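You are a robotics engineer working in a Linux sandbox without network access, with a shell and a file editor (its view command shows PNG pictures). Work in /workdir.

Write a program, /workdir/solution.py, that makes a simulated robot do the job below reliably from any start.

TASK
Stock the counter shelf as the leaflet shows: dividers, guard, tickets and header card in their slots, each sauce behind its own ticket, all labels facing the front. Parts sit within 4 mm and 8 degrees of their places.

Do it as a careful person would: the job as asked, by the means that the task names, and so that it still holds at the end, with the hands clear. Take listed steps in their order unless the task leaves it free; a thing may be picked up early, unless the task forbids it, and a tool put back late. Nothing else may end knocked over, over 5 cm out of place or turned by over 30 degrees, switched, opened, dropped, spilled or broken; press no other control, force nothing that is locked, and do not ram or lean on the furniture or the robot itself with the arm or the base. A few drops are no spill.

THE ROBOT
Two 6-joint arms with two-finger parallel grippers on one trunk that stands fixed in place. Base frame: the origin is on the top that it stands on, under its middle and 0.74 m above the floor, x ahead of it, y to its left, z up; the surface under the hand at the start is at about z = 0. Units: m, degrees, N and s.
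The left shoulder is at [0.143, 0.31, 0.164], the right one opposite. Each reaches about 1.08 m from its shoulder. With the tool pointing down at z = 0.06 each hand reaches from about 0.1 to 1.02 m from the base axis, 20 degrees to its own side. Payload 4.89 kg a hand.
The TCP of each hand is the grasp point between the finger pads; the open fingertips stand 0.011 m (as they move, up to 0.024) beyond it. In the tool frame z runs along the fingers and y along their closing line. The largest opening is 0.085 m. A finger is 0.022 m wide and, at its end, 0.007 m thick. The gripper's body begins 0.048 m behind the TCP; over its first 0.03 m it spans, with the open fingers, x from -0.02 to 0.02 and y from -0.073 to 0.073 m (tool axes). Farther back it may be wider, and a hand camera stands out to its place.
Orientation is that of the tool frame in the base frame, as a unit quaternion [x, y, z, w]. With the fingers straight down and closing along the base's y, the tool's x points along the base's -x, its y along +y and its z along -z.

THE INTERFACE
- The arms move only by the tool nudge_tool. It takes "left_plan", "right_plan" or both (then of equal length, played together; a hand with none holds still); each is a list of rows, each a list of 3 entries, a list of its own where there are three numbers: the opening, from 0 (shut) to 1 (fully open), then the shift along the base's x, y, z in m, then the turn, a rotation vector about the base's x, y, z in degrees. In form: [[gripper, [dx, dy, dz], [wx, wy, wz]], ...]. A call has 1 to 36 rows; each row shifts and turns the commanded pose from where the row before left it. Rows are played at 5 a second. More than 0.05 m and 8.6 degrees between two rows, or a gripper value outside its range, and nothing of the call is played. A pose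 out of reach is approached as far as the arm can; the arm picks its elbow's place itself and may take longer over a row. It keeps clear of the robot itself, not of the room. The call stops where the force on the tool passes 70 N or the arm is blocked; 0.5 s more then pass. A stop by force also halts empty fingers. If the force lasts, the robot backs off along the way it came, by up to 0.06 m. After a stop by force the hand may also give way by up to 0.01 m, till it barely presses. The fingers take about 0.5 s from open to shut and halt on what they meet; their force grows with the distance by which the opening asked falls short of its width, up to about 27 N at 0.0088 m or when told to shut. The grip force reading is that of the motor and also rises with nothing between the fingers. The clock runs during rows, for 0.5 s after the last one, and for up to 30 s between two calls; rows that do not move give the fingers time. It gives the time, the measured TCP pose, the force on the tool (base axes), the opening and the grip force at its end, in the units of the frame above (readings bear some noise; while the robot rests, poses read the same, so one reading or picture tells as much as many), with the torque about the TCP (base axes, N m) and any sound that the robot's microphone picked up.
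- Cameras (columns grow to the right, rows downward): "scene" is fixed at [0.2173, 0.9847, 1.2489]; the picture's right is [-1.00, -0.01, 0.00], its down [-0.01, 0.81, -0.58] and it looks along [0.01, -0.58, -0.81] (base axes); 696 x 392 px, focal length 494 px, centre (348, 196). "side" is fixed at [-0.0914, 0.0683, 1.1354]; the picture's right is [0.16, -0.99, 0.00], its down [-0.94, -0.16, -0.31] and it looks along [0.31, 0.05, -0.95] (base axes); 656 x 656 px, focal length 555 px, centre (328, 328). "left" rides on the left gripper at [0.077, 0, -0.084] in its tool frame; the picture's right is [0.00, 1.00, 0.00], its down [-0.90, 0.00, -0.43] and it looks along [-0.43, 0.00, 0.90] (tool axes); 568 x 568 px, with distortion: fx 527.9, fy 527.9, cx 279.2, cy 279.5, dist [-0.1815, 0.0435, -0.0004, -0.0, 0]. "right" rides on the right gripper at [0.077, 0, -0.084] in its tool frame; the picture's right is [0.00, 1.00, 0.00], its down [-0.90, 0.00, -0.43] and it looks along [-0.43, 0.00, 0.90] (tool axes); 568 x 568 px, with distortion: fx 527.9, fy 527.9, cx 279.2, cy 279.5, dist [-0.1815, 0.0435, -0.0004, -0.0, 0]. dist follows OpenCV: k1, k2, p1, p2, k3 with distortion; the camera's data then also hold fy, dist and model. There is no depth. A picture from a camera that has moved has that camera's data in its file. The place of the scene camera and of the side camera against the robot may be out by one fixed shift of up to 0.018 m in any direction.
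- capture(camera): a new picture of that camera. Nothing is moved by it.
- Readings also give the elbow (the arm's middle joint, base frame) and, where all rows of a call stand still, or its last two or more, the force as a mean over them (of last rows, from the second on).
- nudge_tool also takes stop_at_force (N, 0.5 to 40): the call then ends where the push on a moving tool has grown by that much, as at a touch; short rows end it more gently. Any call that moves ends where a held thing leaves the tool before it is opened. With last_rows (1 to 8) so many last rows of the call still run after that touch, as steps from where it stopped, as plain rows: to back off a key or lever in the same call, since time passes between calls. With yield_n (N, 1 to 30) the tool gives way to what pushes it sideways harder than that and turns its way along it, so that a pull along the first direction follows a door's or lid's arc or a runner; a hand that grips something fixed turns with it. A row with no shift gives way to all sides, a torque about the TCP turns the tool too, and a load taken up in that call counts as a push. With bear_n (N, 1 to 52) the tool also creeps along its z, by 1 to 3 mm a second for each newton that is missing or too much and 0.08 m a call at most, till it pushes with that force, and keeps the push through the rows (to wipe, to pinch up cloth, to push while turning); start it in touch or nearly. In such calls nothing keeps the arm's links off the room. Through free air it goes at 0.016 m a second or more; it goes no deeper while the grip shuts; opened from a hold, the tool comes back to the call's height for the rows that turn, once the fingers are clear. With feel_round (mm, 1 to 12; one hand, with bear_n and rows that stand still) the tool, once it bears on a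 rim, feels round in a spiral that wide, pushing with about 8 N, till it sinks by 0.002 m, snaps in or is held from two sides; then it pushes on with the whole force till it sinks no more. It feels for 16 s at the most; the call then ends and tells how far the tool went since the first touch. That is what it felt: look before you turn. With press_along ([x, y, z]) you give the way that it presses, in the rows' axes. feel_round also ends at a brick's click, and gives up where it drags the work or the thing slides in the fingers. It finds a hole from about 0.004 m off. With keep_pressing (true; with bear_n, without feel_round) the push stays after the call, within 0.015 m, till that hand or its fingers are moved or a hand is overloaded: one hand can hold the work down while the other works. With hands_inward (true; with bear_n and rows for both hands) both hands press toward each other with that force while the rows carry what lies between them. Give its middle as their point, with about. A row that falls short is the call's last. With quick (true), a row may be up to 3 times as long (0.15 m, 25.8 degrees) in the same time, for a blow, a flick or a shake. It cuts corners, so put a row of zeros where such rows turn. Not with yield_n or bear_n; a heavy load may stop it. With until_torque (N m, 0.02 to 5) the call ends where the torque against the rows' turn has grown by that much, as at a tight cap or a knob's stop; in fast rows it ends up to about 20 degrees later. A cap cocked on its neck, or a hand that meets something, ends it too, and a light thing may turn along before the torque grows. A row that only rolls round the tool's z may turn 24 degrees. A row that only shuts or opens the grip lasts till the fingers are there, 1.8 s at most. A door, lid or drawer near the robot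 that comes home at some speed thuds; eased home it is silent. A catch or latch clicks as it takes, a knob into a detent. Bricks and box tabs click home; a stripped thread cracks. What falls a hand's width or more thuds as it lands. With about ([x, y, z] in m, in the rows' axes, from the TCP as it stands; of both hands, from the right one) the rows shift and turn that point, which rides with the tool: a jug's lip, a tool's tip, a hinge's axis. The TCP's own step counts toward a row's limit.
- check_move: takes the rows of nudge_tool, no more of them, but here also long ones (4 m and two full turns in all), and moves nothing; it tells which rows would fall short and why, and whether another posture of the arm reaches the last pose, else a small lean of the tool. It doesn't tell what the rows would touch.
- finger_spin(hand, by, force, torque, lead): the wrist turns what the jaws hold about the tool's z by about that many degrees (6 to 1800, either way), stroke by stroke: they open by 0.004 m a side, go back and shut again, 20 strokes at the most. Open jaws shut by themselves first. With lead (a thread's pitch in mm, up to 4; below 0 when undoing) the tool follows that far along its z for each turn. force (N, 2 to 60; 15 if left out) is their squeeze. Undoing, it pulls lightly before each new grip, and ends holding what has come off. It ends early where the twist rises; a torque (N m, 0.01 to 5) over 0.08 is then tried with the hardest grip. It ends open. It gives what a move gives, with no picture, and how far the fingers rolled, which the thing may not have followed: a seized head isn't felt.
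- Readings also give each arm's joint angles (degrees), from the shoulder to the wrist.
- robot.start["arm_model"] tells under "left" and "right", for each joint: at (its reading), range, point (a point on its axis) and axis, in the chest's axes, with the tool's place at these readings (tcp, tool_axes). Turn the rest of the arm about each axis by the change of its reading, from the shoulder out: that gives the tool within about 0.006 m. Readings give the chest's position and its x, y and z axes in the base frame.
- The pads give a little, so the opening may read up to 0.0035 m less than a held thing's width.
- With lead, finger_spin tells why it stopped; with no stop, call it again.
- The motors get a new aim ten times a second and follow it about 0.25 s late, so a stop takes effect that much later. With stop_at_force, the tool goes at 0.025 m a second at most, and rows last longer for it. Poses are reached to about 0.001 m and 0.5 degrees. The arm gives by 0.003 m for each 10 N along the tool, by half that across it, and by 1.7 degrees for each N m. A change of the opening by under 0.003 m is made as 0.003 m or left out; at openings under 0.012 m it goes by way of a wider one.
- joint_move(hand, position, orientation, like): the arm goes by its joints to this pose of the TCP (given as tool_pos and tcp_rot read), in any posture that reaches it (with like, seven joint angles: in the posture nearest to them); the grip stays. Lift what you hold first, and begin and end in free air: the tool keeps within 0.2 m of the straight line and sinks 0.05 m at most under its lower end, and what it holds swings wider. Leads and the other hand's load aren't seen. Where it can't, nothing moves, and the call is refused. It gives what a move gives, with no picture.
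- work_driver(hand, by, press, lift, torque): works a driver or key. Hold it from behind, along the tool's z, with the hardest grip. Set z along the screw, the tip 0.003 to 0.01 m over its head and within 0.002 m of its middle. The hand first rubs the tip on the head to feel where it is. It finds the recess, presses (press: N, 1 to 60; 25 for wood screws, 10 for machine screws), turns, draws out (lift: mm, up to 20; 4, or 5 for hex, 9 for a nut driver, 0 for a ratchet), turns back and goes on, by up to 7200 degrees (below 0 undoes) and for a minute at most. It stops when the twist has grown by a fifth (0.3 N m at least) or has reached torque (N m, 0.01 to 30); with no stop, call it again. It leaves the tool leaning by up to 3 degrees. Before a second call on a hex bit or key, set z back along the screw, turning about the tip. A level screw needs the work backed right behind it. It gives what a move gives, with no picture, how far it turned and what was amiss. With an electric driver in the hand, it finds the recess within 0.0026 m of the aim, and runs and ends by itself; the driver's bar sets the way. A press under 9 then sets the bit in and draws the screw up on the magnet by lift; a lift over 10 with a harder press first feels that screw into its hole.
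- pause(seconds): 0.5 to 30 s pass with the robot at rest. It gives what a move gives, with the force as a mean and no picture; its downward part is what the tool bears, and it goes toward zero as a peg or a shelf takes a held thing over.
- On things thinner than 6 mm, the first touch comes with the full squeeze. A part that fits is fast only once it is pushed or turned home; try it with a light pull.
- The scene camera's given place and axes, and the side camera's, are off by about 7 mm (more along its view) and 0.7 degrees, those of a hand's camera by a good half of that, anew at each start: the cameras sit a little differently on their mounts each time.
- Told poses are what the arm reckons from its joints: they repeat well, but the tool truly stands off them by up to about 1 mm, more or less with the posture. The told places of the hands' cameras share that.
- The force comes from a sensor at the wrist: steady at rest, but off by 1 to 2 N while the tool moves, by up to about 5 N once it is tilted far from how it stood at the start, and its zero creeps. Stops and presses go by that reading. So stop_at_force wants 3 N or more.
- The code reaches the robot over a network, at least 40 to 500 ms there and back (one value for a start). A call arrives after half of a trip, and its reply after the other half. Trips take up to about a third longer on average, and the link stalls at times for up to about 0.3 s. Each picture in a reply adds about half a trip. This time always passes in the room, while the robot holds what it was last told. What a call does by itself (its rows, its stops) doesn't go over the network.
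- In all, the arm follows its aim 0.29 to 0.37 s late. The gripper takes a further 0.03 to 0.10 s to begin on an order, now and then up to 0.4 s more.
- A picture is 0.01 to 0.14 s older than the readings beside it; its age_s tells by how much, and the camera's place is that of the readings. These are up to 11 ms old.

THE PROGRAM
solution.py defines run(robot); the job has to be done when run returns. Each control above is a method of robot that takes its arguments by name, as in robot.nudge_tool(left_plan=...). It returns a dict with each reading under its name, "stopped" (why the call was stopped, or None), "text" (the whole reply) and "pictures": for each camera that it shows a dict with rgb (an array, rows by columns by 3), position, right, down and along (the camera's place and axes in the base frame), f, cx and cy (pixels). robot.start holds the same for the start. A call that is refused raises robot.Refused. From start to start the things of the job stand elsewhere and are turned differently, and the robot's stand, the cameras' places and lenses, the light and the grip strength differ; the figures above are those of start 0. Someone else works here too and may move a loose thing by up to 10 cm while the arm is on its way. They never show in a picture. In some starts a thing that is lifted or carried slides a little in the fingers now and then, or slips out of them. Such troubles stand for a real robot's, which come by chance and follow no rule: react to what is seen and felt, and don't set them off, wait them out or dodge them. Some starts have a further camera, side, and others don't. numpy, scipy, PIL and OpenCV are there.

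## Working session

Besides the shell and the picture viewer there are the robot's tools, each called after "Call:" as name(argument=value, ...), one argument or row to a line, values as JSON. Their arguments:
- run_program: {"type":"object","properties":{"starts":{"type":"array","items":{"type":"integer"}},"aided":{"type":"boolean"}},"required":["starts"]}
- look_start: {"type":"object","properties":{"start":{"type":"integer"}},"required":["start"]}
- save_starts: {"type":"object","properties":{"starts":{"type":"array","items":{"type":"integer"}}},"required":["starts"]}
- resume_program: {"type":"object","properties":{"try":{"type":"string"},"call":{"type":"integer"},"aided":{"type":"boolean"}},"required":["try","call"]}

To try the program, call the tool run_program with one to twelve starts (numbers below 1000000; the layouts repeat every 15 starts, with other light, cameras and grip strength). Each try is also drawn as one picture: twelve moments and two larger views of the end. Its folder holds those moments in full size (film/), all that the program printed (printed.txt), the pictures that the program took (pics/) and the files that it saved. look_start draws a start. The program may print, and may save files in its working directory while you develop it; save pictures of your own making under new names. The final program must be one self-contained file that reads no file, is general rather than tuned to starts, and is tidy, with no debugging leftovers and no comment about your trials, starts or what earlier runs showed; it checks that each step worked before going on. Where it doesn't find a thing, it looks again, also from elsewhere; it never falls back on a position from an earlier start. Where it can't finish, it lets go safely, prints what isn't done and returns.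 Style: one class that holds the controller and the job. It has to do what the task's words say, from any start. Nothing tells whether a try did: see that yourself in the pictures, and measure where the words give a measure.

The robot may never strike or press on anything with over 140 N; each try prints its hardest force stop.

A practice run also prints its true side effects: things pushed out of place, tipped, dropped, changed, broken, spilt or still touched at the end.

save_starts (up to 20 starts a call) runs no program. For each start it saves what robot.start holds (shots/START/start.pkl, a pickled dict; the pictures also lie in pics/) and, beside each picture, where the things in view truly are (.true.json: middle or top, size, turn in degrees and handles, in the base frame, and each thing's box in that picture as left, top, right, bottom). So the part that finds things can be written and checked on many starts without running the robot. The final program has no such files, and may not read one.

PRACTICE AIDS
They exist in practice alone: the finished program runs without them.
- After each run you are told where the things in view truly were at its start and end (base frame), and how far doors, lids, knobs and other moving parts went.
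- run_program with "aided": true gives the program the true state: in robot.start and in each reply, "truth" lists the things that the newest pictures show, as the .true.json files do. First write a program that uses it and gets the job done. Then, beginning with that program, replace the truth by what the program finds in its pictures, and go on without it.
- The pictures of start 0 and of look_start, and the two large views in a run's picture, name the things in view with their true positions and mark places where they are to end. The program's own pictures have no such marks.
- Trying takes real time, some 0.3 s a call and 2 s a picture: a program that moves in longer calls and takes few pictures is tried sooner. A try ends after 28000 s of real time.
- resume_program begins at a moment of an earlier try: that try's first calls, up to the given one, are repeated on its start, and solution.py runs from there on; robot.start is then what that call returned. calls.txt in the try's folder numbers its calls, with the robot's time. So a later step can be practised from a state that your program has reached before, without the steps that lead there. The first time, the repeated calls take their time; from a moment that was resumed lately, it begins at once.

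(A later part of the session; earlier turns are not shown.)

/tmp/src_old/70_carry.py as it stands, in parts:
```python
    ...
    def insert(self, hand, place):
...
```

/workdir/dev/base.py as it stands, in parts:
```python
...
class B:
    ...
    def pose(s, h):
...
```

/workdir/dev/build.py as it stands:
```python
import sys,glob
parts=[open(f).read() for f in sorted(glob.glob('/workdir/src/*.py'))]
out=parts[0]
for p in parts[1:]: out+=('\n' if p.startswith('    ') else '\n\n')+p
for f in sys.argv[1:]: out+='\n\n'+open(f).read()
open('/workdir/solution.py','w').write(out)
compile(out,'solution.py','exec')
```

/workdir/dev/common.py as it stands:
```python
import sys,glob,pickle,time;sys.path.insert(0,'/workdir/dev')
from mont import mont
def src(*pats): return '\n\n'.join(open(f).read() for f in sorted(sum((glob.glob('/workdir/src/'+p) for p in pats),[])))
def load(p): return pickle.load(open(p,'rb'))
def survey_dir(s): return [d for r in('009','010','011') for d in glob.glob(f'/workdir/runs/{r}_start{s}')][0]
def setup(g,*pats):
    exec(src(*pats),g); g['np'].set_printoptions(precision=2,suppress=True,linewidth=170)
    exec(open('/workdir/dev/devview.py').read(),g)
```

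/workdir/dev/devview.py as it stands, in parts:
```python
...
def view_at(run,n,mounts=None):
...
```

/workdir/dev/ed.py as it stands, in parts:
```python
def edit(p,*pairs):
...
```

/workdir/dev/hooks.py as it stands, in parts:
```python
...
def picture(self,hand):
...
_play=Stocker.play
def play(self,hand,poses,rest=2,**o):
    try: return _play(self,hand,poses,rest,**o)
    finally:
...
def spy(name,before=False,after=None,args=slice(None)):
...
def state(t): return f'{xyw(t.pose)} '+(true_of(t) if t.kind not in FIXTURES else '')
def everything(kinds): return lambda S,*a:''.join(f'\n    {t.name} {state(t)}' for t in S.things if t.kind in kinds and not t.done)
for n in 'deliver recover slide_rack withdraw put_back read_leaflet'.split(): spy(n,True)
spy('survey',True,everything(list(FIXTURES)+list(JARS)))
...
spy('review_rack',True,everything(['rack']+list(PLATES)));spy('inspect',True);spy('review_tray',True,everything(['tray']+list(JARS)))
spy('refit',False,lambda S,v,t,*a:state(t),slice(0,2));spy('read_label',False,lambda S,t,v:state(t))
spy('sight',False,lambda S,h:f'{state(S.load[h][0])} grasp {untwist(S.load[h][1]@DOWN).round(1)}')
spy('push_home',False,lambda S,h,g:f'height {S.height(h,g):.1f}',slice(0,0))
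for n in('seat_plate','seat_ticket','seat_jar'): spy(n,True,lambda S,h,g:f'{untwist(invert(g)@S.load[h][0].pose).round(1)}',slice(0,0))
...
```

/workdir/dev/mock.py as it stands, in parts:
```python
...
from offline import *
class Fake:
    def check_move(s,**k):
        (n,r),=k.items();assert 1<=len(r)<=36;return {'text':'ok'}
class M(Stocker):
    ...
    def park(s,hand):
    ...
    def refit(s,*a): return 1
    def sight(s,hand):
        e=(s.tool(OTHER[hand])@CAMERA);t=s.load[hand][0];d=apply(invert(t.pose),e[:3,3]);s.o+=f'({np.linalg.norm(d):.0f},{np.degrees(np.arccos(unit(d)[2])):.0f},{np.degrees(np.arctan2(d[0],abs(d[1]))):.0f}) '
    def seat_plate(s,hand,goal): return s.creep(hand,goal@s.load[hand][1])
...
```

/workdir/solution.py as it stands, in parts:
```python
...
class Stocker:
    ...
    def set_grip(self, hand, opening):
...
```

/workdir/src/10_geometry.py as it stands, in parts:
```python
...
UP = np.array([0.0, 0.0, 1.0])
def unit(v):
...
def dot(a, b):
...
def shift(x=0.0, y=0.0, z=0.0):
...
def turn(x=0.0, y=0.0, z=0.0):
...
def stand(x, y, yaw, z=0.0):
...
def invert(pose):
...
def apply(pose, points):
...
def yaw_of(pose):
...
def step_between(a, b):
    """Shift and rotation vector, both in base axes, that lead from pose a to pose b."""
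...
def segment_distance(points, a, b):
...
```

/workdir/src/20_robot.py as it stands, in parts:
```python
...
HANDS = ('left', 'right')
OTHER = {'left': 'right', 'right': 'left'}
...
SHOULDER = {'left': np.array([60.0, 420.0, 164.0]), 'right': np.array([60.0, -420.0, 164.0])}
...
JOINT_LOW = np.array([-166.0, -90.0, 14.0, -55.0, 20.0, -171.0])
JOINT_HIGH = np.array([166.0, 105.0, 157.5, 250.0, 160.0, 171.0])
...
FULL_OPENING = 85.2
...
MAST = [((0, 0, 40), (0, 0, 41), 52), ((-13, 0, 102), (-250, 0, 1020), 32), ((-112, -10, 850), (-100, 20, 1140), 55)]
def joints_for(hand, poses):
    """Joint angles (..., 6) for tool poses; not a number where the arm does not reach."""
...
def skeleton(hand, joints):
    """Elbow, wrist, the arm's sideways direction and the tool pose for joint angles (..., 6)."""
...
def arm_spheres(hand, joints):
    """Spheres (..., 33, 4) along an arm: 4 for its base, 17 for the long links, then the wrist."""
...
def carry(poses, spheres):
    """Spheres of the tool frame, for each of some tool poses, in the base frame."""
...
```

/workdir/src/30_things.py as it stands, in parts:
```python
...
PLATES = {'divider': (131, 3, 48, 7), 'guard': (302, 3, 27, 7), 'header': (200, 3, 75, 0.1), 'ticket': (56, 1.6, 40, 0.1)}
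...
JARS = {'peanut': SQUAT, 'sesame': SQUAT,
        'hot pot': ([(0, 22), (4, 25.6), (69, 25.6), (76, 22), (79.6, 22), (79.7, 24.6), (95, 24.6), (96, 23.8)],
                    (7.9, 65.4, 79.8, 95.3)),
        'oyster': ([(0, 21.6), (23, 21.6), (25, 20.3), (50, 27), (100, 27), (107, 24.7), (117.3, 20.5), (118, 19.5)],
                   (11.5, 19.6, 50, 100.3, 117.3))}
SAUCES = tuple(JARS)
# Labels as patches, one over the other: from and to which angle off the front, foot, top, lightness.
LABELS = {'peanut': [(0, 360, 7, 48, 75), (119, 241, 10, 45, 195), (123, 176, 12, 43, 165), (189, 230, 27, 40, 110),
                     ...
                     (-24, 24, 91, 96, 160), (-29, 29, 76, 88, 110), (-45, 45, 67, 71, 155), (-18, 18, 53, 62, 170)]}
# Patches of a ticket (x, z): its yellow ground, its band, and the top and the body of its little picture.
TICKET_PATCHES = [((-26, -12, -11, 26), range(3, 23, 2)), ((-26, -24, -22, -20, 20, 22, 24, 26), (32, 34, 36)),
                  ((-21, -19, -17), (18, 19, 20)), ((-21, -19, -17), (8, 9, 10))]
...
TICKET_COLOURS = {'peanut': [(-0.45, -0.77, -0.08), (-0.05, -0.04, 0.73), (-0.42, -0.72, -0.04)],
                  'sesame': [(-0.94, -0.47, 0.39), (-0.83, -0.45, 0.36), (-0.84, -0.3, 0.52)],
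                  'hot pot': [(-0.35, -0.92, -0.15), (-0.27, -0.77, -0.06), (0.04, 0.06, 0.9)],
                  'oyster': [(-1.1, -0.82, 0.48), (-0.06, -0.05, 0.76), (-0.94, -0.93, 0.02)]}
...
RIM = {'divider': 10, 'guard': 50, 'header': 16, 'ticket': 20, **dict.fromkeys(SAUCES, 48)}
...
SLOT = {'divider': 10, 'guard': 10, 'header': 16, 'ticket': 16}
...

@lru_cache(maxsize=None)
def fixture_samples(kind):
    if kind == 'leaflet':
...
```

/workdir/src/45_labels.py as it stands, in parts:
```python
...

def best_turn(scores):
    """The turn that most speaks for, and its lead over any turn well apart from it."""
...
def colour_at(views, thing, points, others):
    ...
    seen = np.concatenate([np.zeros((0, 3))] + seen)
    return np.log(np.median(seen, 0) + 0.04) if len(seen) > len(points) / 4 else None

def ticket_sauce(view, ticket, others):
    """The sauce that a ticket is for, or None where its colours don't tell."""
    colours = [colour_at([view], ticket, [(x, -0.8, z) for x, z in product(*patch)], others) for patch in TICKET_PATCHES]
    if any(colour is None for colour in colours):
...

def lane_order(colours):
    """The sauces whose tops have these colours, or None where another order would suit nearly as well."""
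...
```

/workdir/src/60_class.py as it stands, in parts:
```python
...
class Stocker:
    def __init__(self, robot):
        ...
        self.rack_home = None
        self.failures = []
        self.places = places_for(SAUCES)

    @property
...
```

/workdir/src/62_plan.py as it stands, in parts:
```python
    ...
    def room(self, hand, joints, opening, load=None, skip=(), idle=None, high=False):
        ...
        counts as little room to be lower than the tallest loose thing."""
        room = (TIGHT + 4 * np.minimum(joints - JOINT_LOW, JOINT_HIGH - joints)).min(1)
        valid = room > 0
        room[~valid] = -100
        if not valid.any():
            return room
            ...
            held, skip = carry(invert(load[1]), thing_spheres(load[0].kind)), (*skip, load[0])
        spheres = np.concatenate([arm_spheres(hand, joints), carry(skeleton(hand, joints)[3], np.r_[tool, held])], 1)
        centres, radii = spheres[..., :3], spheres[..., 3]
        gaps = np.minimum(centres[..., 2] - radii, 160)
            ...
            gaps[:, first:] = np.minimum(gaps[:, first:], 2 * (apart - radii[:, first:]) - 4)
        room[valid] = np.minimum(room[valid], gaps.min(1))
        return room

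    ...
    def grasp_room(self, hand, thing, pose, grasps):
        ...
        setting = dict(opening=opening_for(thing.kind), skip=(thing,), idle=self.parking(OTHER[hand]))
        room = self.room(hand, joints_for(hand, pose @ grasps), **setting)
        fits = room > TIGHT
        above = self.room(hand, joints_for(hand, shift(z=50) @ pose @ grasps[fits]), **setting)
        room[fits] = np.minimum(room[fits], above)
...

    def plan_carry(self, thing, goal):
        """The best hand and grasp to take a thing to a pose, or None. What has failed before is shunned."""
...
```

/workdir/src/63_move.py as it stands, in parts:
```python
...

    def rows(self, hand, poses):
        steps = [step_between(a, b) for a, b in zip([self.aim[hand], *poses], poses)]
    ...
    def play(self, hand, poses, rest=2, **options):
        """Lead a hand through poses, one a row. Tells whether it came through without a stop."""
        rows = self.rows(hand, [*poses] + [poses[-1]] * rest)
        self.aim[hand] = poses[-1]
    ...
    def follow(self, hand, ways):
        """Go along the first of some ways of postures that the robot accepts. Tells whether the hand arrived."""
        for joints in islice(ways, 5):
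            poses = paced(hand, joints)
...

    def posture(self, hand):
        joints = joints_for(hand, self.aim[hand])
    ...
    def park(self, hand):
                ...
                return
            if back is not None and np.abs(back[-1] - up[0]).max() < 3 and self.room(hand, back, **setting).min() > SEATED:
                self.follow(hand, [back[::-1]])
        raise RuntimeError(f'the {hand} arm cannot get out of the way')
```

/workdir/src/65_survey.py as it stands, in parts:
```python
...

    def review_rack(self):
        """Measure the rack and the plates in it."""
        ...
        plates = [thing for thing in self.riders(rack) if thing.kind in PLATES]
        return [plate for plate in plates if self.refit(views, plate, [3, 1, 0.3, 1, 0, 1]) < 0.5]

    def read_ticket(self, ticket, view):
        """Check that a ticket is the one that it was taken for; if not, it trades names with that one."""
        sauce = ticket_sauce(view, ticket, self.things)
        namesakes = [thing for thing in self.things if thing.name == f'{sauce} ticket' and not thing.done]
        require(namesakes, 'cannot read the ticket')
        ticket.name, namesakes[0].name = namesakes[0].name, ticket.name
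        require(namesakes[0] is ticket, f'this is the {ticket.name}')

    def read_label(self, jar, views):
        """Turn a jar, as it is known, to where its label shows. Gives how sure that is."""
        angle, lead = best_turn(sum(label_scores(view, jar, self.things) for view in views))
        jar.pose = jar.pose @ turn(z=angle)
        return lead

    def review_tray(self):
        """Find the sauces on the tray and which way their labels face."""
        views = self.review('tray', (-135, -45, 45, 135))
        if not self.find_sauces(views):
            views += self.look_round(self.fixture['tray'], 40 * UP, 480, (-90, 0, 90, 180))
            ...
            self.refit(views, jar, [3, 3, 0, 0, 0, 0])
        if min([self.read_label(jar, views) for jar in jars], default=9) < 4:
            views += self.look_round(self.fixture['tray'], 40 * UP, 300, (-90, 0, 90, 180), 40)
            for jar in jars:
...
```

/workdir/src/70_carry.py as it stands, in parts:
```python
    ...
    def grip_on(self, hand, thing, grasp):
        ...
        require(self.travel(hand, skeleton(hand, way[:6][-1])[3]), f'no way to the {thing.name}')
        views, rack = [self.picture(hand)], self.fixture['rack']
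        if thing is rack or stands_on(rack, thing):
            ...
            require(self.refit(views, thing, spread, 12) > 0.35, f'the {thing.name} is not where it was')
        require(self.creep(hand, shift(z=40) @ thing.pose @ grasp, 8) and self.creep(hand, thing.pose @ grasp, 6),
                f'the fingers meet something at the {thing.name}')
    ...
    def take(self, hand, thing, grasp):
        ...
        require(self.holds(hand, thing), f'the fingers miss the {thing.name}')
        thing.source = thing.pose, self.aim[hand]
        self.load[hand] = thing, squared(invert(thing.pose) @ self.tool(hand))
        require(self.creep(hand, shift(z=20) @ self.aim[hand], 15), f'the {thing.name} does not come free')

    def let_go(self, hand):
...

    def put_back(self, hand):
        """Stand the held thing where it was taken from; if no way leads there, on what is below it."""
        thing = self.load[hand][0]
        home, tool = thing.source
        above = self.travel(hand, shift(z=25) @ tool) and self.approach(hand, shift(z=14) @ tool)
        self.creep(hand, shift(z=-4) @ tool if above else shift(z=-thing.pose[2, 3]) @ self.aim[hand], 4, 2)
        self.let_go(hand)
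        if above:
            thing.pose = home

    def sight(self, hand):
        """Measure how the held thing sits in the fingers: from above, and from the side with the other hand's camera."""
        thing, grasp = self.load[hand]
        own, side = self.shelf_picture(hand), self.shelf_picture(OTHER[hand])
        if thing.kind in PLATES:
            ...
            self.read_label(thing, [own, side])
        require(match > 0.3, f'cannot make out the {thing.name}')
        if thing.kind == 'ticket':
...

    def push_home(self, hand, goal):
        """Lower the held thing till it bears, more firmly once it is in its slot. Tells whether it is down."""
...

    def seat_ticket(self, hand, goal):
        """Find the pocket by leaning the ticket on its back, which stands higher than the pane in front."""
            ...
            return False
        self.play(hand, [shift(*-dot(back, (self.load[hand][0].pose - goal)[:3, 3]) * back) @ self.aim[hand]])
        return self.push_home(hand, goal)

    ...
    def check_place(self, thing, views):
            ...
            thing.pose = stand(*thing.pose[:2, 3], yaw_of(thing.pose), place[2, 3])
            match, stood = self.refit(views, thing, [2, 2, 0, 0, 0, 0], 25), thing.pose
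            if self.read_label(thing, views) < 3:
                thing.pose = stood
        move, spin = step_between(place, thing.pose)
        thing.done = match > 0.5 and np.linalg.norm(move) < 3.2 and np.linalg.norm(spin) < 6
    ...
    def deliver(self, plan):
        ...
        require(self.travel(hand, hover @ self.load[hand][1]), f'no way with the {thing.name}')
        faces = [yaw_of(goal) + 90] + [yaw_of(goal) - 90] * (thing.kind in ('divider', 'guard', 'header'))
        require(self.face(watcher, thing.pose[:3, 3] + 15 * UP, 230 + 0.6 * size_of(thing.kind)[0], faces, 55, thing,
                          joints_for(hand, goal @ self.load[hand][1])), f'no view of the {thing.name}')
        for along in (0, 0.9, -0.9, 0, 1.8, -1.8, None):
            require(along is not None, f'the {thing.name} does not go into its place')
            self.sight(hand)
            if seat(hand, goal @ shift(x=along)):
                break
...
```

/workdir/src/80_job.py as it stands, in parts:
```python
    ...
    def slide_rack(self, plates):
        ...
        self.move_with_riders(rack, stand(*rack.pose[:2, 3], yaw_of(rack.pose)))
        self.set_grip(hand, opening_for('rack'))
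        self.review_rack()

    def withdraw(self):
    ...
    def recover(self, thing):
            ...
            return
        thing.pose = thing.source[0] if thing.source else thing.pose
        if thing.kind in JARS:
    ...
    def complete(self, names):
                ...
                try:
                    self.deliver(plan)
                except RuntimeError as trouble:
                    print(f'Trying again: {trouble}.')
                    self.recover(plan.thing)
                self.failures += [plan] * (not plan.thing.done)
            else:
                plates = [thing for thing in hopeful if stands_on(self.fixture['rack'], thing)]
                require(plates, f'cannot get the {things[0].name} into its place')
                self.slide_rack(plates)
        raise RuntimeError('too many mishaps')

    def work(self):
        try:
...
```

```bash
cd /workdir; cat dev/ed.py; cat > /tmp/e.py <<'E'
import sys;sys.path.insert(0,'/workdir/dev')
from ed import edit
edit('30_things.py',(("# Labels as patches","# Patches of a ticket"),'''# Labels as patches, one over the other: from and to which angle off the front, foot, top, colour.
LABELS = {'peanut': [(0, 360, 7, 48, (110, 58, 25)), (119, 241, 10, 45, (225, 210, 170)), (123, 176, 12, 43, (195, 182, 148)),
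                     (189, 230, 27, 40, (135, 128, 105)), (-25, 25, 41, 46, (150, 100, 70)), (-38, 38, 28, 40, (170, 130, 98)),
                     (-44, 44, 22, 25, (140, 88, 58)), (-60, 60, 7, 17, (150, 110, 58))],
          'sesame': [(0, 360, 7, 48, (65, 125, 95)), (119, 241, 10, 45, (215, 195, 155)), (123, 176, 21, 43, (185, 168, 135)),
                     (189, 230, 27, 40, (135, 125, 105)), (-24, 24, 42, 46, (130, 165, 130)), (-40, 40, 28, 40, (160, 180, 145)),
                     (-46, 46, 21, 25, (110, 150, 120)), (-14, 14, 9, 16, (185, 185, 140)),
                     (52, 67, 7, 48, (100, 125, 90)), (-67, -52, 7, 48, (100, 125, 90))],
          'hot pot': [(0, 360, 7, 65, (220, 200, 160)), (123, 177, 15, 57, (185, 168, 135)), (191, 233, 35, 54, (135, 120, 100)),
                      (-24, 24, 56, 61, (185, 168, 135)), (-40, 40, 40, 49, (160, 147, 118)), (-45, 45, 28, 32, (190, 173, 138)),
                      (-60, 60, 7, 16, (55, 68, 75)), (0, 60, 7, 20, (55, 68, 75)),
                      (-21, 21, 15, 21, (180, 110, 55)), (-14, 14, 10, 15, (180, 110, 55))],
          'oyster': [(0, 360, 49, 99, (210, 190, 145)), (-118, 118, 49, 61, (45, 70, 100)), (123, 176, 55, 93, (180, 165, 128)),
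                     (189, 227, 73, 90, (125, 115, 90)), (-24, 24, 91, 96, (180, 165, 125)), (-29, 29, 76, 88, (130, 122, 108)),
                     (-45, 45, 67, 71, (175, 158, 122)), (-18, 18, 53, 62, (170, 155, 125))]}
'''),
("((-26, -24, -22, -20, 20, 22, 24, 26), (32, 34, 36)),","((-26, -24.5, -23, -21.5, 21.5, 23, 24.5, 26), (29, 31, 33, 35, 37)),"))
edit('45_labels.py',(("@lru_cache(maxsize=None)\ndef label_sketch","def best_turn"),'''def height_blur(heights, sigma):
    weights = np.exp(-0.5 * ((heights[:, None] - heights) / sigma) ** 2)
    return (weights / weights.sum(1, keepdims=True)).astype(np.float32)


def tones(colours, floor):
    """Lightness, red against blue and green against both, as logarithms, of colours (3, ...)."""
    return np.tensordot(np.float32([[0.3, 0.59, 0.11], [1, 0, -1], [-0.5, 1, -0.5]]), np.log(colours + floor), 1)


@lru_cache(maxsize=None)
def label_sketch(kind):
    """Heights on a label, and its tones by turn of the jar, tone, height and angle."""
    heights = np.arange(LABELS[kind][0][2] + 2, LABELS[kind][0][3] - 1.5, 1.5)
    sketch = np.zeros((len(heights), len(TURNS), 3), np.float32)
    for begin, end, foot, top, colour in LABELS[kind]:
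        sketch[np.ix_((heights > foot) & (heights < top), (TURNS - begin) % 360 <= end - begin)] = colour
    sketch = 0.85 * tones(height_blur(heights, 1.5) @ np.moveaxis(sketch, 2, 0) @ ring_blur(2.5), 16)
    return heights, np.array([np.roll(sketch, k, 2) for k in range(len(TURNS))])


def label_scores(view, jar, others):
    """How much speaks, in a view, for each further turn of a jar about its axis. Shade and colour cast are allowed for."""
    heights, sketches = label_sketch(jar.kind)
    out = np.c_[np.sin(np.radians(TURNS)), -np.cos(np.radians(TURNS)), 0 * TURNS]
    points = apply(jar.pose, size_of(jar.kind)[0] / 2 * out + heights[:, None, None] * UP)
    way = apply(invert(jar.pose), eye_of(view)[:3, 3]) - apply(invert(jar.pose), points)
    weight = np.clip(4 * (dot(unit(way), out) - 0.12), 0, 1) * np.clip(3 * dot(unit(way[..., :2]), out[:, :2]) - 0.6, 0, 1)
    weight[weight > 0] *= in_sight(view, points[weight > 0], [o for o in others if o is not jar], 1.0)
    weight = (weight * np.minimum(350 / np.linalg.norm(way, axis=-1), 1.3) ** 2).astype(np.float32)
    if not weight.any():
        return np.zeros(len(TURNS))
    seen = np.moveaxis(pick(view.smooth, project(view, points)), 2, 0)
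    seen = (seen * weight) @ ring_blur(2.5) / (weight @ ring_blur(2.5) + 1e-6)
    shown = weight.any(0)
    misfit = tones(seen, 0.13 * np.average(seen[1], weights=weight) + 0.1)[..., shown] - sketches[..., shown]
    weight, down, across = weight[:, shown], height_blur(heights, 8), ring_blur(15)[np.ix_(shown, shown)]
    shade = down @ (misfit[:, 0] * weight) @ across / (down @ weight @ across + 1e-6)
    cast = 0.5 * (misfit[:, 1:] * weight).sum((2, 3), keepdims=True) / weight.sum()
    error = (misfit[:, 0] - shade) ** 2 + 0.2 * ((misfit[:, 1:] - cast) ** 2).sum(1)
    return -0.0225 * (weight * np.log1p(error / 0.0225)).sum((1, 2))


'''),
("if len(seen) > len(points) / 4 else None","if len(seen) > len(points) / 6 else None"),
(("    colours = [colour_at([view], ticket","def lane_order"),'''    ground, *colours = [colour_at([view], ticket, [(x, -0.8, z) for x, z in product(*patch)], others) for patch in TICKET_PATCHES]
    shown = [k for k, colour in enumerate(colours) if colour is not None]
    if ground is None or len(shown) < 2:
        return None
    misfits = sorted((sum(np.sum((colours[k] - ground - known[k]) ** 2) for k in shown), sauce)
                     for sauce, known in TICKET_COLOURS.items())
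    return misfits[0][1] if misfits[0][0] < 0.6 * misfits[1][0] else None


'''))
E
python3 /tmp/e.py; cat > dev/tk2.py <<'E'
import sys,re;sys.path.insert(0,'/workdir/dev')
from common import *
setup(globals(),'[0-4]*.py')
out=[]
for d in sorted(glob.glob('/workdir/runs/019_start[03]')+glob.glob('/workdir/runs/02*_*')):
    run=d.split('/')[-1]
    if not glob.glob(d+'/log.txt'): continue
    for m in re.finditer(r'refit \[v(\d+)\] [a-z ]+ ticket = \S+ \[([^]]*)\].* ([a-z]+ [a-z ]+) price ticket\n  reads (.*)',open(d+'/log.txt').read()):
        v=view_at(run,int(m[1]));T=[t for t in v.things if t.kind=='ticket' and t.pose[2,3]>25];t=T[0]
        fit([v],[t],v.things,[4,1,4,0,4,0],40,(0,0,40));true=[k for k in SAUCES if k.split()[-1] in m[0].split('tilt')[-1].split('\n')[0]][0]
        g,*c=[colour_at([v], t, [(x, -0.8, z) for x, z in product(*patch)], v.things) for patch in TICKET_PATCHES];sh=[k for k in range(3) if c[k] is not None]
        ms={s:sum(np.sum((c[k]-g-kn[k])**2) for k in sh) for s,kn in TICKET_COLOURS.items()};r=ms[true]/min(x for s,x in ms.items() if s!=true)
        out.append((round(float(r),2),run,m[1],true,sh,ticket_sauce(v,t,v.things)))
print(len(out));print(*sorted(out)[-7:],sep='\n');print([o for o in out if len(o[4])<3])
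E
python3 dev/tk2.py
```

```text
def edit(p,*pairs):
    p='/workdir/'+(p if '/' in p else 'src/'+p);s=open(p).read()
    for a,b in pairs:
        if isinstance(a,tuple):
            i=s.index(a[0]);j=s.index(a[1],i) if a[1] else len(s);s=s[:i]+b+s[j:]
        else:
            assert s.count(a)==1,(p,a,s.count(a));s=s.replace(a,b)
    open(p,'w').write(s)
43
(0.05, '020_start8', '55', 'peanut', [0, 1, 2], 'peanut')
(0.06, '020_start6', '58', 'oyster', [0, 1, 2], 'oyster')
(0.06, '020_start8', '67', 'oyster', [0, 1, 2], 'oyster')
(0.1, '020_start12', '60', 'peanut', [0, 1, 2], 'peanut')
(0.11, '020_start0', '69', 'oyster', [0, 1, 2], 'oyster')
(0.11, '020_start12', '72', 'oyster', [0, 1, 2], 'oyster')
(0.48, '020_start0', '54', 'sesame', [0, 2], 'sesame')
[(0.48, '020_start0', '54', 'sesame', [0, 2], 'sesame'), (0.05, '020_start2', '54', 'sesame', [0, 2], 'sesame'), (0.05, '020_start4', '50', 'peanut', [0, 2], 'peanut')]
```

```bash
cd /workdir; cat > /tmp/e.py <<'E'
import sys;sys.path.insert(0,'/workdir/dev')
from ed import edit
edit('62_plan.py',
('''        room = (TIGHT + 4 * np.minimum(joints - JOINT_LOW, JOINT_HIGH - joints)).min(1)
        valid = room > 0
        room[~valid] = -100
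''','''        spare = np.minimum(joints - JOINT_LOW, JOINT_HIGH - joints).min(1)
        valid = spare > -4
        room = np.where(valid, np.maximum(TIGHT + 4 * spare, 0.5), -100)
'''),
('''        spheres = np.concatenate([arm_spheres(hand, joints), carry(skeleton(hand, joints)[3], np.r_[tool, held])], 1)
''','''        elbow, _, across, poses = skeleton(hand, joints)
        spheres = np.concatenate([arm_spheres(hand, joints), carry(poses, np.r_[tool, held])], 1)
'''),
('''        room[valid] = np.minimum(room[valid], gaps.min(1))
''','''        # An upper arm that leans forward needs more room from the mast than its shape tells.
        flank = 0.15 * SHOULDER[hand] + 0.85 * elbow + 140 * across
        mast = segment_distance(flank, *np.array(MAST[1][:2], float)) - 130 + np.maximum(30 - joints[:, 1], 0)
        room[valid] = np.min([room[valid], gaps.min(1), np.maximum(2 * mast, 0.5)], 0)
'''),
('''        room = self.room(hand, joints_for(hand, pose @ grasps), **setting)
        fits = room > TIGHT
''','''        joints = joints_for(hand, pose @ grasps)
        room = np.fmin(self.room(hand, joints, **setting), (JOINT_HIGH[5] - np.abs(joints[:, 5])) / 2)
        fits = room > TIGHT
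'''),
(("    def plan_carry",None),'''    def can_carry(self, hand, thing, grasp, goal):
        """Whether there are ways to a thing and on with it to a pose, and the robot accepts them."""
        setting = dict(opening=opening_for(thing.kind), idle=self.parking(OTHER[hand]))
        onward = next(self.routes(hand, thing.pose @ grasp, goal @ grasp, load=(thing, grasp), **setting), None)
        if onward is None or self.room(hand, onward, load=(thing, grasp), **setting).min() < SEATED:
            return False
        toward = next(self.routes(hand, self.aim[hand], thing.pose @ grasp, load=None, skip=(thing,), **setting), None)
        if toward is None:
            return False
        self.park(OTHER[hand])
        return self.accepts(hand, [toward, onward], setting['opening'])

    def plan_carry(self, thing, goal):
        """The best hand and grasp to take a thing to a pose, or None. Grasps like those that failed are shunned."""
        grasps, costs = grasps_of(thing.kind)
        costs = np.tile(costs, (2, 1))

        def likeness(grasp):
            unlike = ((grasps - grasp)[:, :3] * [1, 1, 1, 0.02]) ** 2
            return np.exp(-4 * unlike.sum((1, 2))) + 0.5 * np.exp(-20 * unlike[..., 2].sum(1))

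        for cost, hand in zip(costs, HANDS):
            room = self.grasp_room(hand, thing, goal, grasps)
            fits = room > TIGHT
            room[fits] = np.minimum(room[fits], self.grasp_room(hand, thing, thing.pose, grasps[fits]))
            cost += np.where(room > TIGHT, 30 / np.maximum(room, TIGHT), np.inf)
            cost += np.linalg.norm((thing.pose[:3, 3] - SHOULDER[hand])[:2]) / 200
            cost += sum(1.5 + 2 * likeness(failed.grasp) for failed in self.failures
                        if failed.thing.name == thing.name and failed.hand == hand)
        for _ in range(min(np.isfinite(costs).sum(), 20)):
            side, best = np.unravel_index(costs.argmin(), costs.shape)
            if self.can_carry(HANDS[side], thing, grasps[best], goal):
                return SimpleNamespace(thing=thing, hand=HANDS[side], grasp=grasps[best], goal=goal)
            costs[side] += 2 * likeness(grasps[best])
            costs[side, best] = np.inf
        return None
'''))
edit('63_move.py',
(("    def rows(","    def play("),'''    def rows(self, hand, poses, opening):
        steps = [step_between(a, b) for a, b in zip([self.aim[hand], *poses], poses)]
        return [[opening / FULL_OPENING, (move / 1000).round(7).tolist(), spin.round(5).tolist()] for move, spin in steps]

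    def accepts(self, hand, ways, opening):
        """Whether the robot finds nothing against some ways of postures, one after the other."""
        poses = []
        for way in (paced(hand, way) for way in ways):
            count = min(len(way), 36 // len(ways))
            poses.extend(way[len(way) * np.arange(1, count + 1) // count - 1])
        try:
            return 'short' not in self.robot.check_move(**{hand + '_plan': self.rows(hand, poses, opening)})['text']
        except self.robot.Refused:
            return False

'''),
("rows = self.rows(hand, [*poses] + [poses[-1]] * rest)","rows = self.rows(hand, [*poses] + [poses[-1]] * rest, self.grip[hand])"),
(("        for joints in islice(ways, 5):","    def posture"),'''        joints = next((way for way in islice(ways, 5) if self.accepts(hand, [way], self.grip[hand])), None)
        if joints is None:
            return False
        self.last_way[hand], poses = joints, paced(hand, joints)
        for rest in (poses, poses[-1:], poses[-1:]):
            if not self.play(hand, rest):
                break
            move, spin = step_between(self.tool(hand), poses[-1])
            if np.linalg.norm(move) < 4 and np.linalg.norm(spin) < 2:
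                return True
        self.aim[hand] = self.tool(hand)
        return False

'''),
("np.abs(back[-1] - up[0]).max() < 3 and","np.abs(back[-1] - up[0]).max() < 12 and"),
("self.follow(hand, [back[::-1]])","self.follow(hand, [np.r_[up[:1], back[::-1]]])"))
edit('65_survey.py',
(("    def read_ticket(","    def review_tray"),'''    def read_ticket(self, ticket, view):
        """Tells whether a ticket can be read. If it is not the one that it was taken for, it trades names with that one."""
        sauce = ticket_sauce(view, ticket, self.things)
        for other in self.things:
            if other.name == f'{sauce} ticket' and not other.done:
                ticket.name, other.name = other.name, ticket.name
                require(other is ticket, f'this is the {ticket.name}')
                return True
        return False

    def read_label(self, jar, views, least=3):
        """Turn a jar, as it is known, to where its label shows, if that is at least so sure. Gives how sure it is."""
        angle, lead = best_turn(sum(label_scores(view, jar, self.things) for view in views))
        if lead >= least:
            jar.pose = jar.pose @ turn(z=angle)
        return lead

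'''),
("if min([self.read_label(jar, views) for jar in jars], default=9) < 4:","if min([self.read_label(jar, views) for jar in jars], default=9) < 5:"),
("                self.read_label(jar, views)\n","                self.read_label(jar, views, 0)\n"),
("        return [plate for plate in plates if self.refit(views, plate, [3, 1, 0.3, 1, 0, 1]) < 0.5]","        return [plate for plate in plates if self.measure(views, plate) < 0.5]"),
("    def review_rack(self):",'''    def measure(self, views, thing):
        """Fit a thing near where it was; if it matches poorly, also farther off, and a plate as leaning. Gives the match."""
        known, fits = thing.pose, []
        for way, lean, reach in ((1.5, 1, 12), (3, 4, 25)):
            thing.pose = known
            spread = [way, way, 0.3, lean, 0, 1] if thing.kind in PLATES else [1.7 * way, 1.7 * way, 0.3, 0, 0, 0]
            self.refit(views, thing, spread, reach)
            fits.append((self.refit(views, thing, np.zeros(6), 0) - 0.05 * len(fits), thing.pose))
            if fits[0][0] > 0.65:
                break
        match, thing.pose = max(fits, key=lambda one: one[0])
        return match

    def review_rack(self):'''))
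edit('70_carry.py',
(("        views, rack = [self.picture(hand)]","        require(self.creep(hand, shift(z=40)"),'''        views = [self.picture(hand)]
        match = self.refit(views, thing, [1, 1, 0, 0, 0, 0.3], 8) if thing.kind == 'rack' else self.measure(views, thing)
        require(match > (0.45 if thing.kind in PLATES else 0.3), f'the {thing.name} is not where it was')
'''),
("        thing.source = thing.pose, self.aim[hand]\n        self.load[hand] = thing, squared(invert(thing.pose) @ self.tool(hand))\n",
"""        self.load[hand] = thing, squared(invert(thing.pose) @ self.tool(hand))
        thing.source = self.tool(hand) @ invert(self.load[hand][1])
"""),
(("    def put_back","    def sight"),'''    def put_back(self, hand):
        """Stand the held thing where it was taken from; if that fails, on what is below it."""
        thing, grasp = self.load[hand]
        home, slot = stand(*thing.source[:2, 3], yaw_of(thing.source), thing.source[2, 3]), 10 * (thing.kind in PLATES)
        if not (self.travel(hand, shift(z=30) @ home @ grasp) and self.approach(hand, shift(z=slot + 4) @ home @ grasp)
                and self.slot_in(hand, home, slot)):
            self.creep(hand, shift(z=-thing.pose[2, 3]) @ self.aim[hand], 4, 2)
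        self.let_go(hand)

'''),
('''from above, and from the side with the other hand's camera."""
        thing, grasp = self.load[hand]''','''from above, and from the side with the other hand's camera.
        Tells whether it could be made out."""
        thing, grasp = self.load[hand]'''),
(("        require(match > 0.3, f'cannot make out the {thing.name}')","    def height"),'''        seen = match > 0.3 and (thing.kind != 'ticket' or self.read_ticket(thing, side))
        self.load[hand] = thing, invert(thing.pose) @ self.tool(hand) if seen else grasp
        thing.pose = self.tool(hand) @ invert(self.load[hand][1])
        return seen

    def watch(self, hand, goal):
        """Bring the other hand to where it makes out the held thing."""
        thing, grasp = self.load[hand]
        faces = yaw_of(goal) + np.array([90, -90] if thing.kind in ('divider', 'guard', 'header') else [90])
        for distance, aside, slant in ((230, 0, 55), (290, 25, 45), (290, -25, 60), (230, 0, 40)):
            if self.face(OTHER[hand], thing.pose[:3, 3] + 15 * UP, distance + 0.6 * size_of(thing.kind)[0], faces + aside,
                         slant, thing, joints_for(hand, goal @ grasp)) and self.sight(hand):
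                return
        raise RuntimeError(f'cannot make out the {thing.name}')

'''),
(("    def push_home","    def seat_ticket"),'''    def push_home(self, hand, goal, slot=0):
        """Lower the held thing till it bears, more firmly once it is in a slot of this depth. Tells whether it is down."""
        for _ in range(4):
            height = self.height(hand, goal)
            free = self.creep(hand, shift(z=-6 - height) @ self.aim[hand], 3 if height > slot - 3 else 8, 1.5)
            if free or self.height(hand, goal) > height - 0.5 or self.height(hand, goal) < 1.5:
                break
        return not free and self.height(hand, goal) < 3.5

    def slot_in(self, hand, goal, slot):
        """Push the held thing home, feeling for the slot if it meets the rim. Tells whether it is down."""
        for feel in (True, True, False):
            if self.push_home(hand, goal, slot):
                return True
            if not feel or self.height(hand, goal) > slot + 4:
                return False
            self.play(hand, [self.aim[hand]], rest=1, bear_n=6, feel_round=3, press_along=[0, 0, -1])
            self.aim[hand] = self.tool(hand)

    def seat_plate(self, hand, goal):
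        """Slot a plate in; a divider is then slid to the back wall."""
        plate, grasp = self.load[hand]
        entry = goal @ shift(x=-3) if plate.kind == 'divider' else goal
        down = self.approach(hand, shift(z=RIM[plate.kind] + 3) @ entry @ grasp) and self.slot_in(hand, goal, SLOT[plate.kind])
        if down and plate.kind == 'divider':
            self.creep(hand, shift(*9 * goal[:3, 0] + 0.5 * UP) @ self.aim[hand], 5, 1)
        return down

'''),
('''[:3, 3]) * back) @ self.aim[hand]])
        return self.push_home(hand, goal)''','''[:3, 3]) * back) @ self.aim[hand]])
        return self.push_home(hand, goal, SLOT['ticket'])'''),
('''            match, stood = self.refit(views, thing, [2, 2, 0, 0, 0, 0], 25), thing.pose
            if self.read_label(thing, views) < 3:
                thing.pose = stood
''','''            match = self.refit(views, thing, [2, 2, 0, 0, 0, 0], 25)
            self.read_label(thing, views)
'''),
(("        faces = [yaw_of(goal) + 90] +","        for along in"),''),
("            self.sight(hand)\n            if seat","            self.watch(hand, goal)\n            if seat"))
edit('80_job.py',
("thing.pose = thing.source[0] if thing.source else thing.pose","thing.pose = thing.pose if thing.source is None else thing.source"),
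(("    def work(self)",None),'''    def attempt(self, step, *arguments):
        """Do a part of the job; tells whether it went through."""
        try:
            step(*arguments)
            return True
        except (RuntimeError, self.robot.Refused) as trouble:
            print(f'Trouble: {trouble}.')
            return False

    def prepare(self):
        self.survey()
        for hand in HANDS:
            self.calibrate(hand)
        self.read_leaflet()
        self.review_rack()

    def stock(self):
        """Go through the leaflet's steps, look the shelf over, and put right what is amiss."""
        for _ in range(3):
            for names in STEPS:
                if names[0] in JARS and set(names) & set(self.undone()):
                    self.review_tray()
                self.complete(names)
            self.inspect([thing for thing in self.things if thing.done])
            if not self.undone():
                return

    def undone(self):
        return [name for name, places in self.places.items()
                if sum(thing.name == name and thing.done for thing in self.things) < len(places)]

    def work(self):
        if self.attempt(self.prepare):
            self.attempt(self.stock)
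        self.attempt(self.withdraw)
        print(f'Not done: {", ".join(self.undone())}.' if self.undone() else 'The shelf is stocked.')
'''),
('''                try:
                    self.deliver(plan)
                except RuntimeError as trouble:
                    print(f'Trying again: {trouble}.')
                    self.recover(plan.thing)
''','''                if not self.attempt(self.deliver, plan):
                    self.recover(plan.thing)
'''))
edit('dev/mock.py',("class Fake:\n","class Fake:\n    class Refused(Exception): pass\n"),("np.degrees(np.arctan2(d[0],abs(d[1]))):.0f}) '","np.degrees(np.arctan2(d[0],abs(d[1]))):.0f}) ';return True"))
edit('dev/hooks.py',("spy('push_home',False,lambda S,h,g:","spy('push_home',False,lambda S,h,g,*a:"),("spy('read_label',False,lambda S,t,v:state(t))","spy('read_label',False,lambda S,t,v,*a:state(t),slice(0,2))"),
("for n in 'deliver recover","spy('measure',False,lambda S,v,t:state(t))\nfor n in 'deliver recover"),
("spy('refit',False,lambda S,v,t,*a:state(t),slice(0,2));","spy('refit',False,lambda S,v,t,*a:state(t),slice(0,2))\n"))
E
python3 /tmp/e.py; python3 dev/build.py; (python3 dev/mock.py 0 1 2 3 4 5 6 7 > /tmp/m0.txt 2>&1 &) ; python3 dev/mock.py 8 9 10 11 12 13 14 > /tmp/m1.txt 2>&1; sleep 30; cat /tmp/m0.txt /tmp/m1.txt | sed -E 's/\([0-9]+,[0-9]+,(-?[0-9]+)\)/(\1)/g; s/I\[\[.*\]\]//'
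```

```text
0: 55 L1 R4 div:r0(15) div:r0(0) div:r0(0) hea:l0(-0) gua:l0(-0) pea:r9(-0) ses:l0(45) hot:r0(-0) oys:r0(-30) tray4 oys:l0(15) oys:l0(15) hot:r10(-0) hot:l0(15) ses:l0(30) ses:l0(-0) pea:l0(45) pea:l0(15)  13 s cpu 1055 s
1: 55 L1 R4 div:r0(0) div:r0(0) div:r0(0) hea:r0(0) gua:r0(0) pea:l9(30) ses:l0(15) hot:l0(15) oys:r9(-30) tray4 oys:l0(0) oys:l0(0) hot:l10(15) hot:l0(0) ses:l0(0) ses:l0(0) pea:l0(30) pea:l0(0)  12 s cpu 1014 s
2: 55 L1 R4 div:r0(15) div:r0(0) div:r0(0) hea:l0(-0) gua:l0(-0) pea:r9(-0) ses:l0(45) hot:r0(-0) oys:r0(-30) tray4 oys:l0(15) oys:l0(15) hot:r10(-0) hot:l0(15) ses:l0(30) ses:l0(-0) pea:l0(45) pea:l0(15)  18 s cpu 1071 s
3: 55 L1 R4 div:r0(0) div:r0(0) div:r0(0) hea:r0(-0) gua:r0(-0) pea:r0(-0) ses:r0(-0) hot:r0(-0) oys:r0(-15) tray4 oys:l0(15) oys:l0(-0) hot:l10(15) hot:l0(15) ses:l0(-0) ses:l0(-0) pea:l0(15) pea:l0(15)  13 s cpu 983 s
4: 55 L1 R4 div:r0(-0) div:r0(-0) div:r0(-0) hea:r0(-0) gua:r0(-0) pea:l0(60) ses:r0(-0) hot:r0(-15) oys:r0(-30) tray4 oys:l0(-0) oys:l0(-0) hot:l10(15) hot:l0(15) ses:l0(-0) ses:l0(15) pea:l0(30) pea:l0(30)  12 s cpu 1006 s
5: 55 L1 R4 div:r0(-0) div:r0(-0) div:r0(-0) hea:r0(-0) gua:r0(-0) ses:r9(-15) oys:l0(-0) SLIDE[17.4 10   0 ] pea:l0(15) hot:l9(15) tray4 oys:l0(-0) oys:l0(-0) hot:l10(-0) hot:l0(-0) ses:r0(-15) ses:l0(-0) pea:l0(-0) pea:l0(-0)  15 s cpu 1092 s
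6: 55 L1 R4 div:r0(-0) div:r0(-0) div:r0(-0) hea:r0(0) gua:r0(0) ses:l0(30) hot:l0(0) oys:l0(0) SLIDE[-1.6 -0.1 -8 ] pea:l9(30) tray4 oys:l0(0) oys:l0(0) hot:l10(0) hot:l0(0) ses:r0(-15) ses:l0(0) pea:l0(0) pea:l0(15)  13 s cpu 1110 s
7: 55 L1 R4 div:r0(-0) div:r0(-0) div:r0(-0) hea:r0(0) gua:r0(0) pea:l0(45) ses:l0(0) hot:l0(0) oys:r0(-45) tray4 oys:l0(0) oys:l0(0) hot:l10(0) hot:l0(0) ses:r0(0) ses:l0(0) pea:l0(15) pea:r0(0)  14 s cpu 1013 s
8: 55 L1 R4 div:r0(0) div:r0(0) div:r0(0) hea:r0(-0) gua:r0(-0) pea:l9(15) ses:l0(30) hot:l0(-0) oys:r0(-45) tray4 oys:l0(-0) oys:l0(-0) hot:l10(-0) hot:l0(-0) ses:r0(-15) ses:l0(-0) pea:r0(-15) pea:l0(-0)  16 s cpu 1040 s
9: 55 L1 R4 div:r0(-0) div:r0(-0) div:r0(-0) hea:r0(0) gua:r0(0) pea:l9(15) ses:l0(15) hot:l0(0) oys:r9(-45) tray4 oys:l0(0) oys:l0(0) hot:l10(0) hot:l0(0) ses:r0(-15) ses:l0(0) pea:l0(0) pea:l0(0)  13 s cpu 1017 s
10: 55 L1 R4 div:r0(-0) div:r0(-0) div:r0(-0) hea:r0(0) gua:r0(0) pea:l9(15) ses:l0(0) hot:l0(0) oys:r9(-45) tray4 oys:l0(0) oys:l0(0) hot:l10(0) hot:l0(0) ses:r0(0) ses:l0(0) pea:r0(-15) pea:l10(0)  12 s cpu 1010 s
11: 55 L1 R4 div:r0(-0) div:r0(-0) div:r0(-0) hea:r0(0) gua:r0(0) pea:l0(45) ses:r0(0) hot:r0(-15) oys:r0(-30) tray4 oys:l0(0) oys:l0(0) hot:l10(15) hot:l0(0) ses:r0(-15) ses:l0(0) pea:l0(30) pea:l0(0)  15 s cpu 1012 s
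12: 55 L1 R4 div:r0(0) div:r0(0) div:r0(0) hea:r0(0) gua:r0(0) pea:l0(30) ses:r9(-15) hot:r9(-30) oys:r0(-30) tray4 oys:l0(0) oys:l0(0) hot:l10(15) hot:l0(0) ses:l0(15) ses:l0(0) pea:r0(-15) pea:l0(0)  14 s cpu 1034 s
13: 55 L1 R4 div:r0(-0) div:r0(-0) div:r0(-0) hea:r0(0) gua:r0(0) ses:l9(0) oys:l0(0) SLIDE[28  0  0.] pea:l9(15) hot:l0(0) tray4 oys:l0(0) oys:l0(0) hot:l10(0) hot:l0(0) ses:l20(15) ses:l0(0) pea:r0(-15) pea:l10(0)  15 s cpu 1056 s
14: 55 L1 R4 div:r0(-0) div:r0(-0) div:r0(-0) hea:r9(-0) gua:l0(-0) pea:l0(45) ses:r0(-0) hot:l0(15) oys:r0(-15) tray4 oys:l0(15) oys:l0(-0) hot:l10(15) hot:l0(-0) ses:l0(-0) ses:l0(-0) pea:l0(15) pea:l0(15)  13 s cpu 1055 s
```

```bash
cd /workdir; cat > /tmp/e.py <<'E'
import sys;sys.path.insert(0,'/workdir/dev')
from ed import edit
edit('80_job.py',
('''                require(plates, f'cannot get the {things[0].name} into its place')
                self.slide_rack(plates)
''','''                self.slides += 1
                require(plates and self.slides < 6, f'cannot get the {things[0].name} into its place')
                if not self.attempt(self.slide_rack, plates):
                    self.withdraw()
                self.review_rack()
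'''),
('''        self.set_grip(hand, opening_for('rack'))
        self.review_rack()
''','''        self.set_grip(hand, opening_for('rack'))
'''))
edit('60_class.py',("        self.failures = []\n","        self.failures = []\n        self.slides = 0\n"))
E
python3 /tmp/e.py; python3 dev/mock.py 5 | cut -c1-200; python3 dev/build.py dev/hooks.py; python3 -c "import ast;ast.parse(open('solution.py').read())"; df -h /workdir | tail -1; du -sh runs
```

```text
5: 55 L1 R4 div:r0(317,53,-0) div:r0(317,53,-0) div:r0(317,53,-0) hea:r0(359,53,-0) gua:r0(420,53,-0) ses:r9(272,52,-15) oys:l0(272,52,-0) SLIDE[17.4 10   0 ] pea:l0(272,52,15) hot:l9(272,52,15) tray4
/dev/vda        252G  4.8G   77G   6% /
3.1G	runs
```

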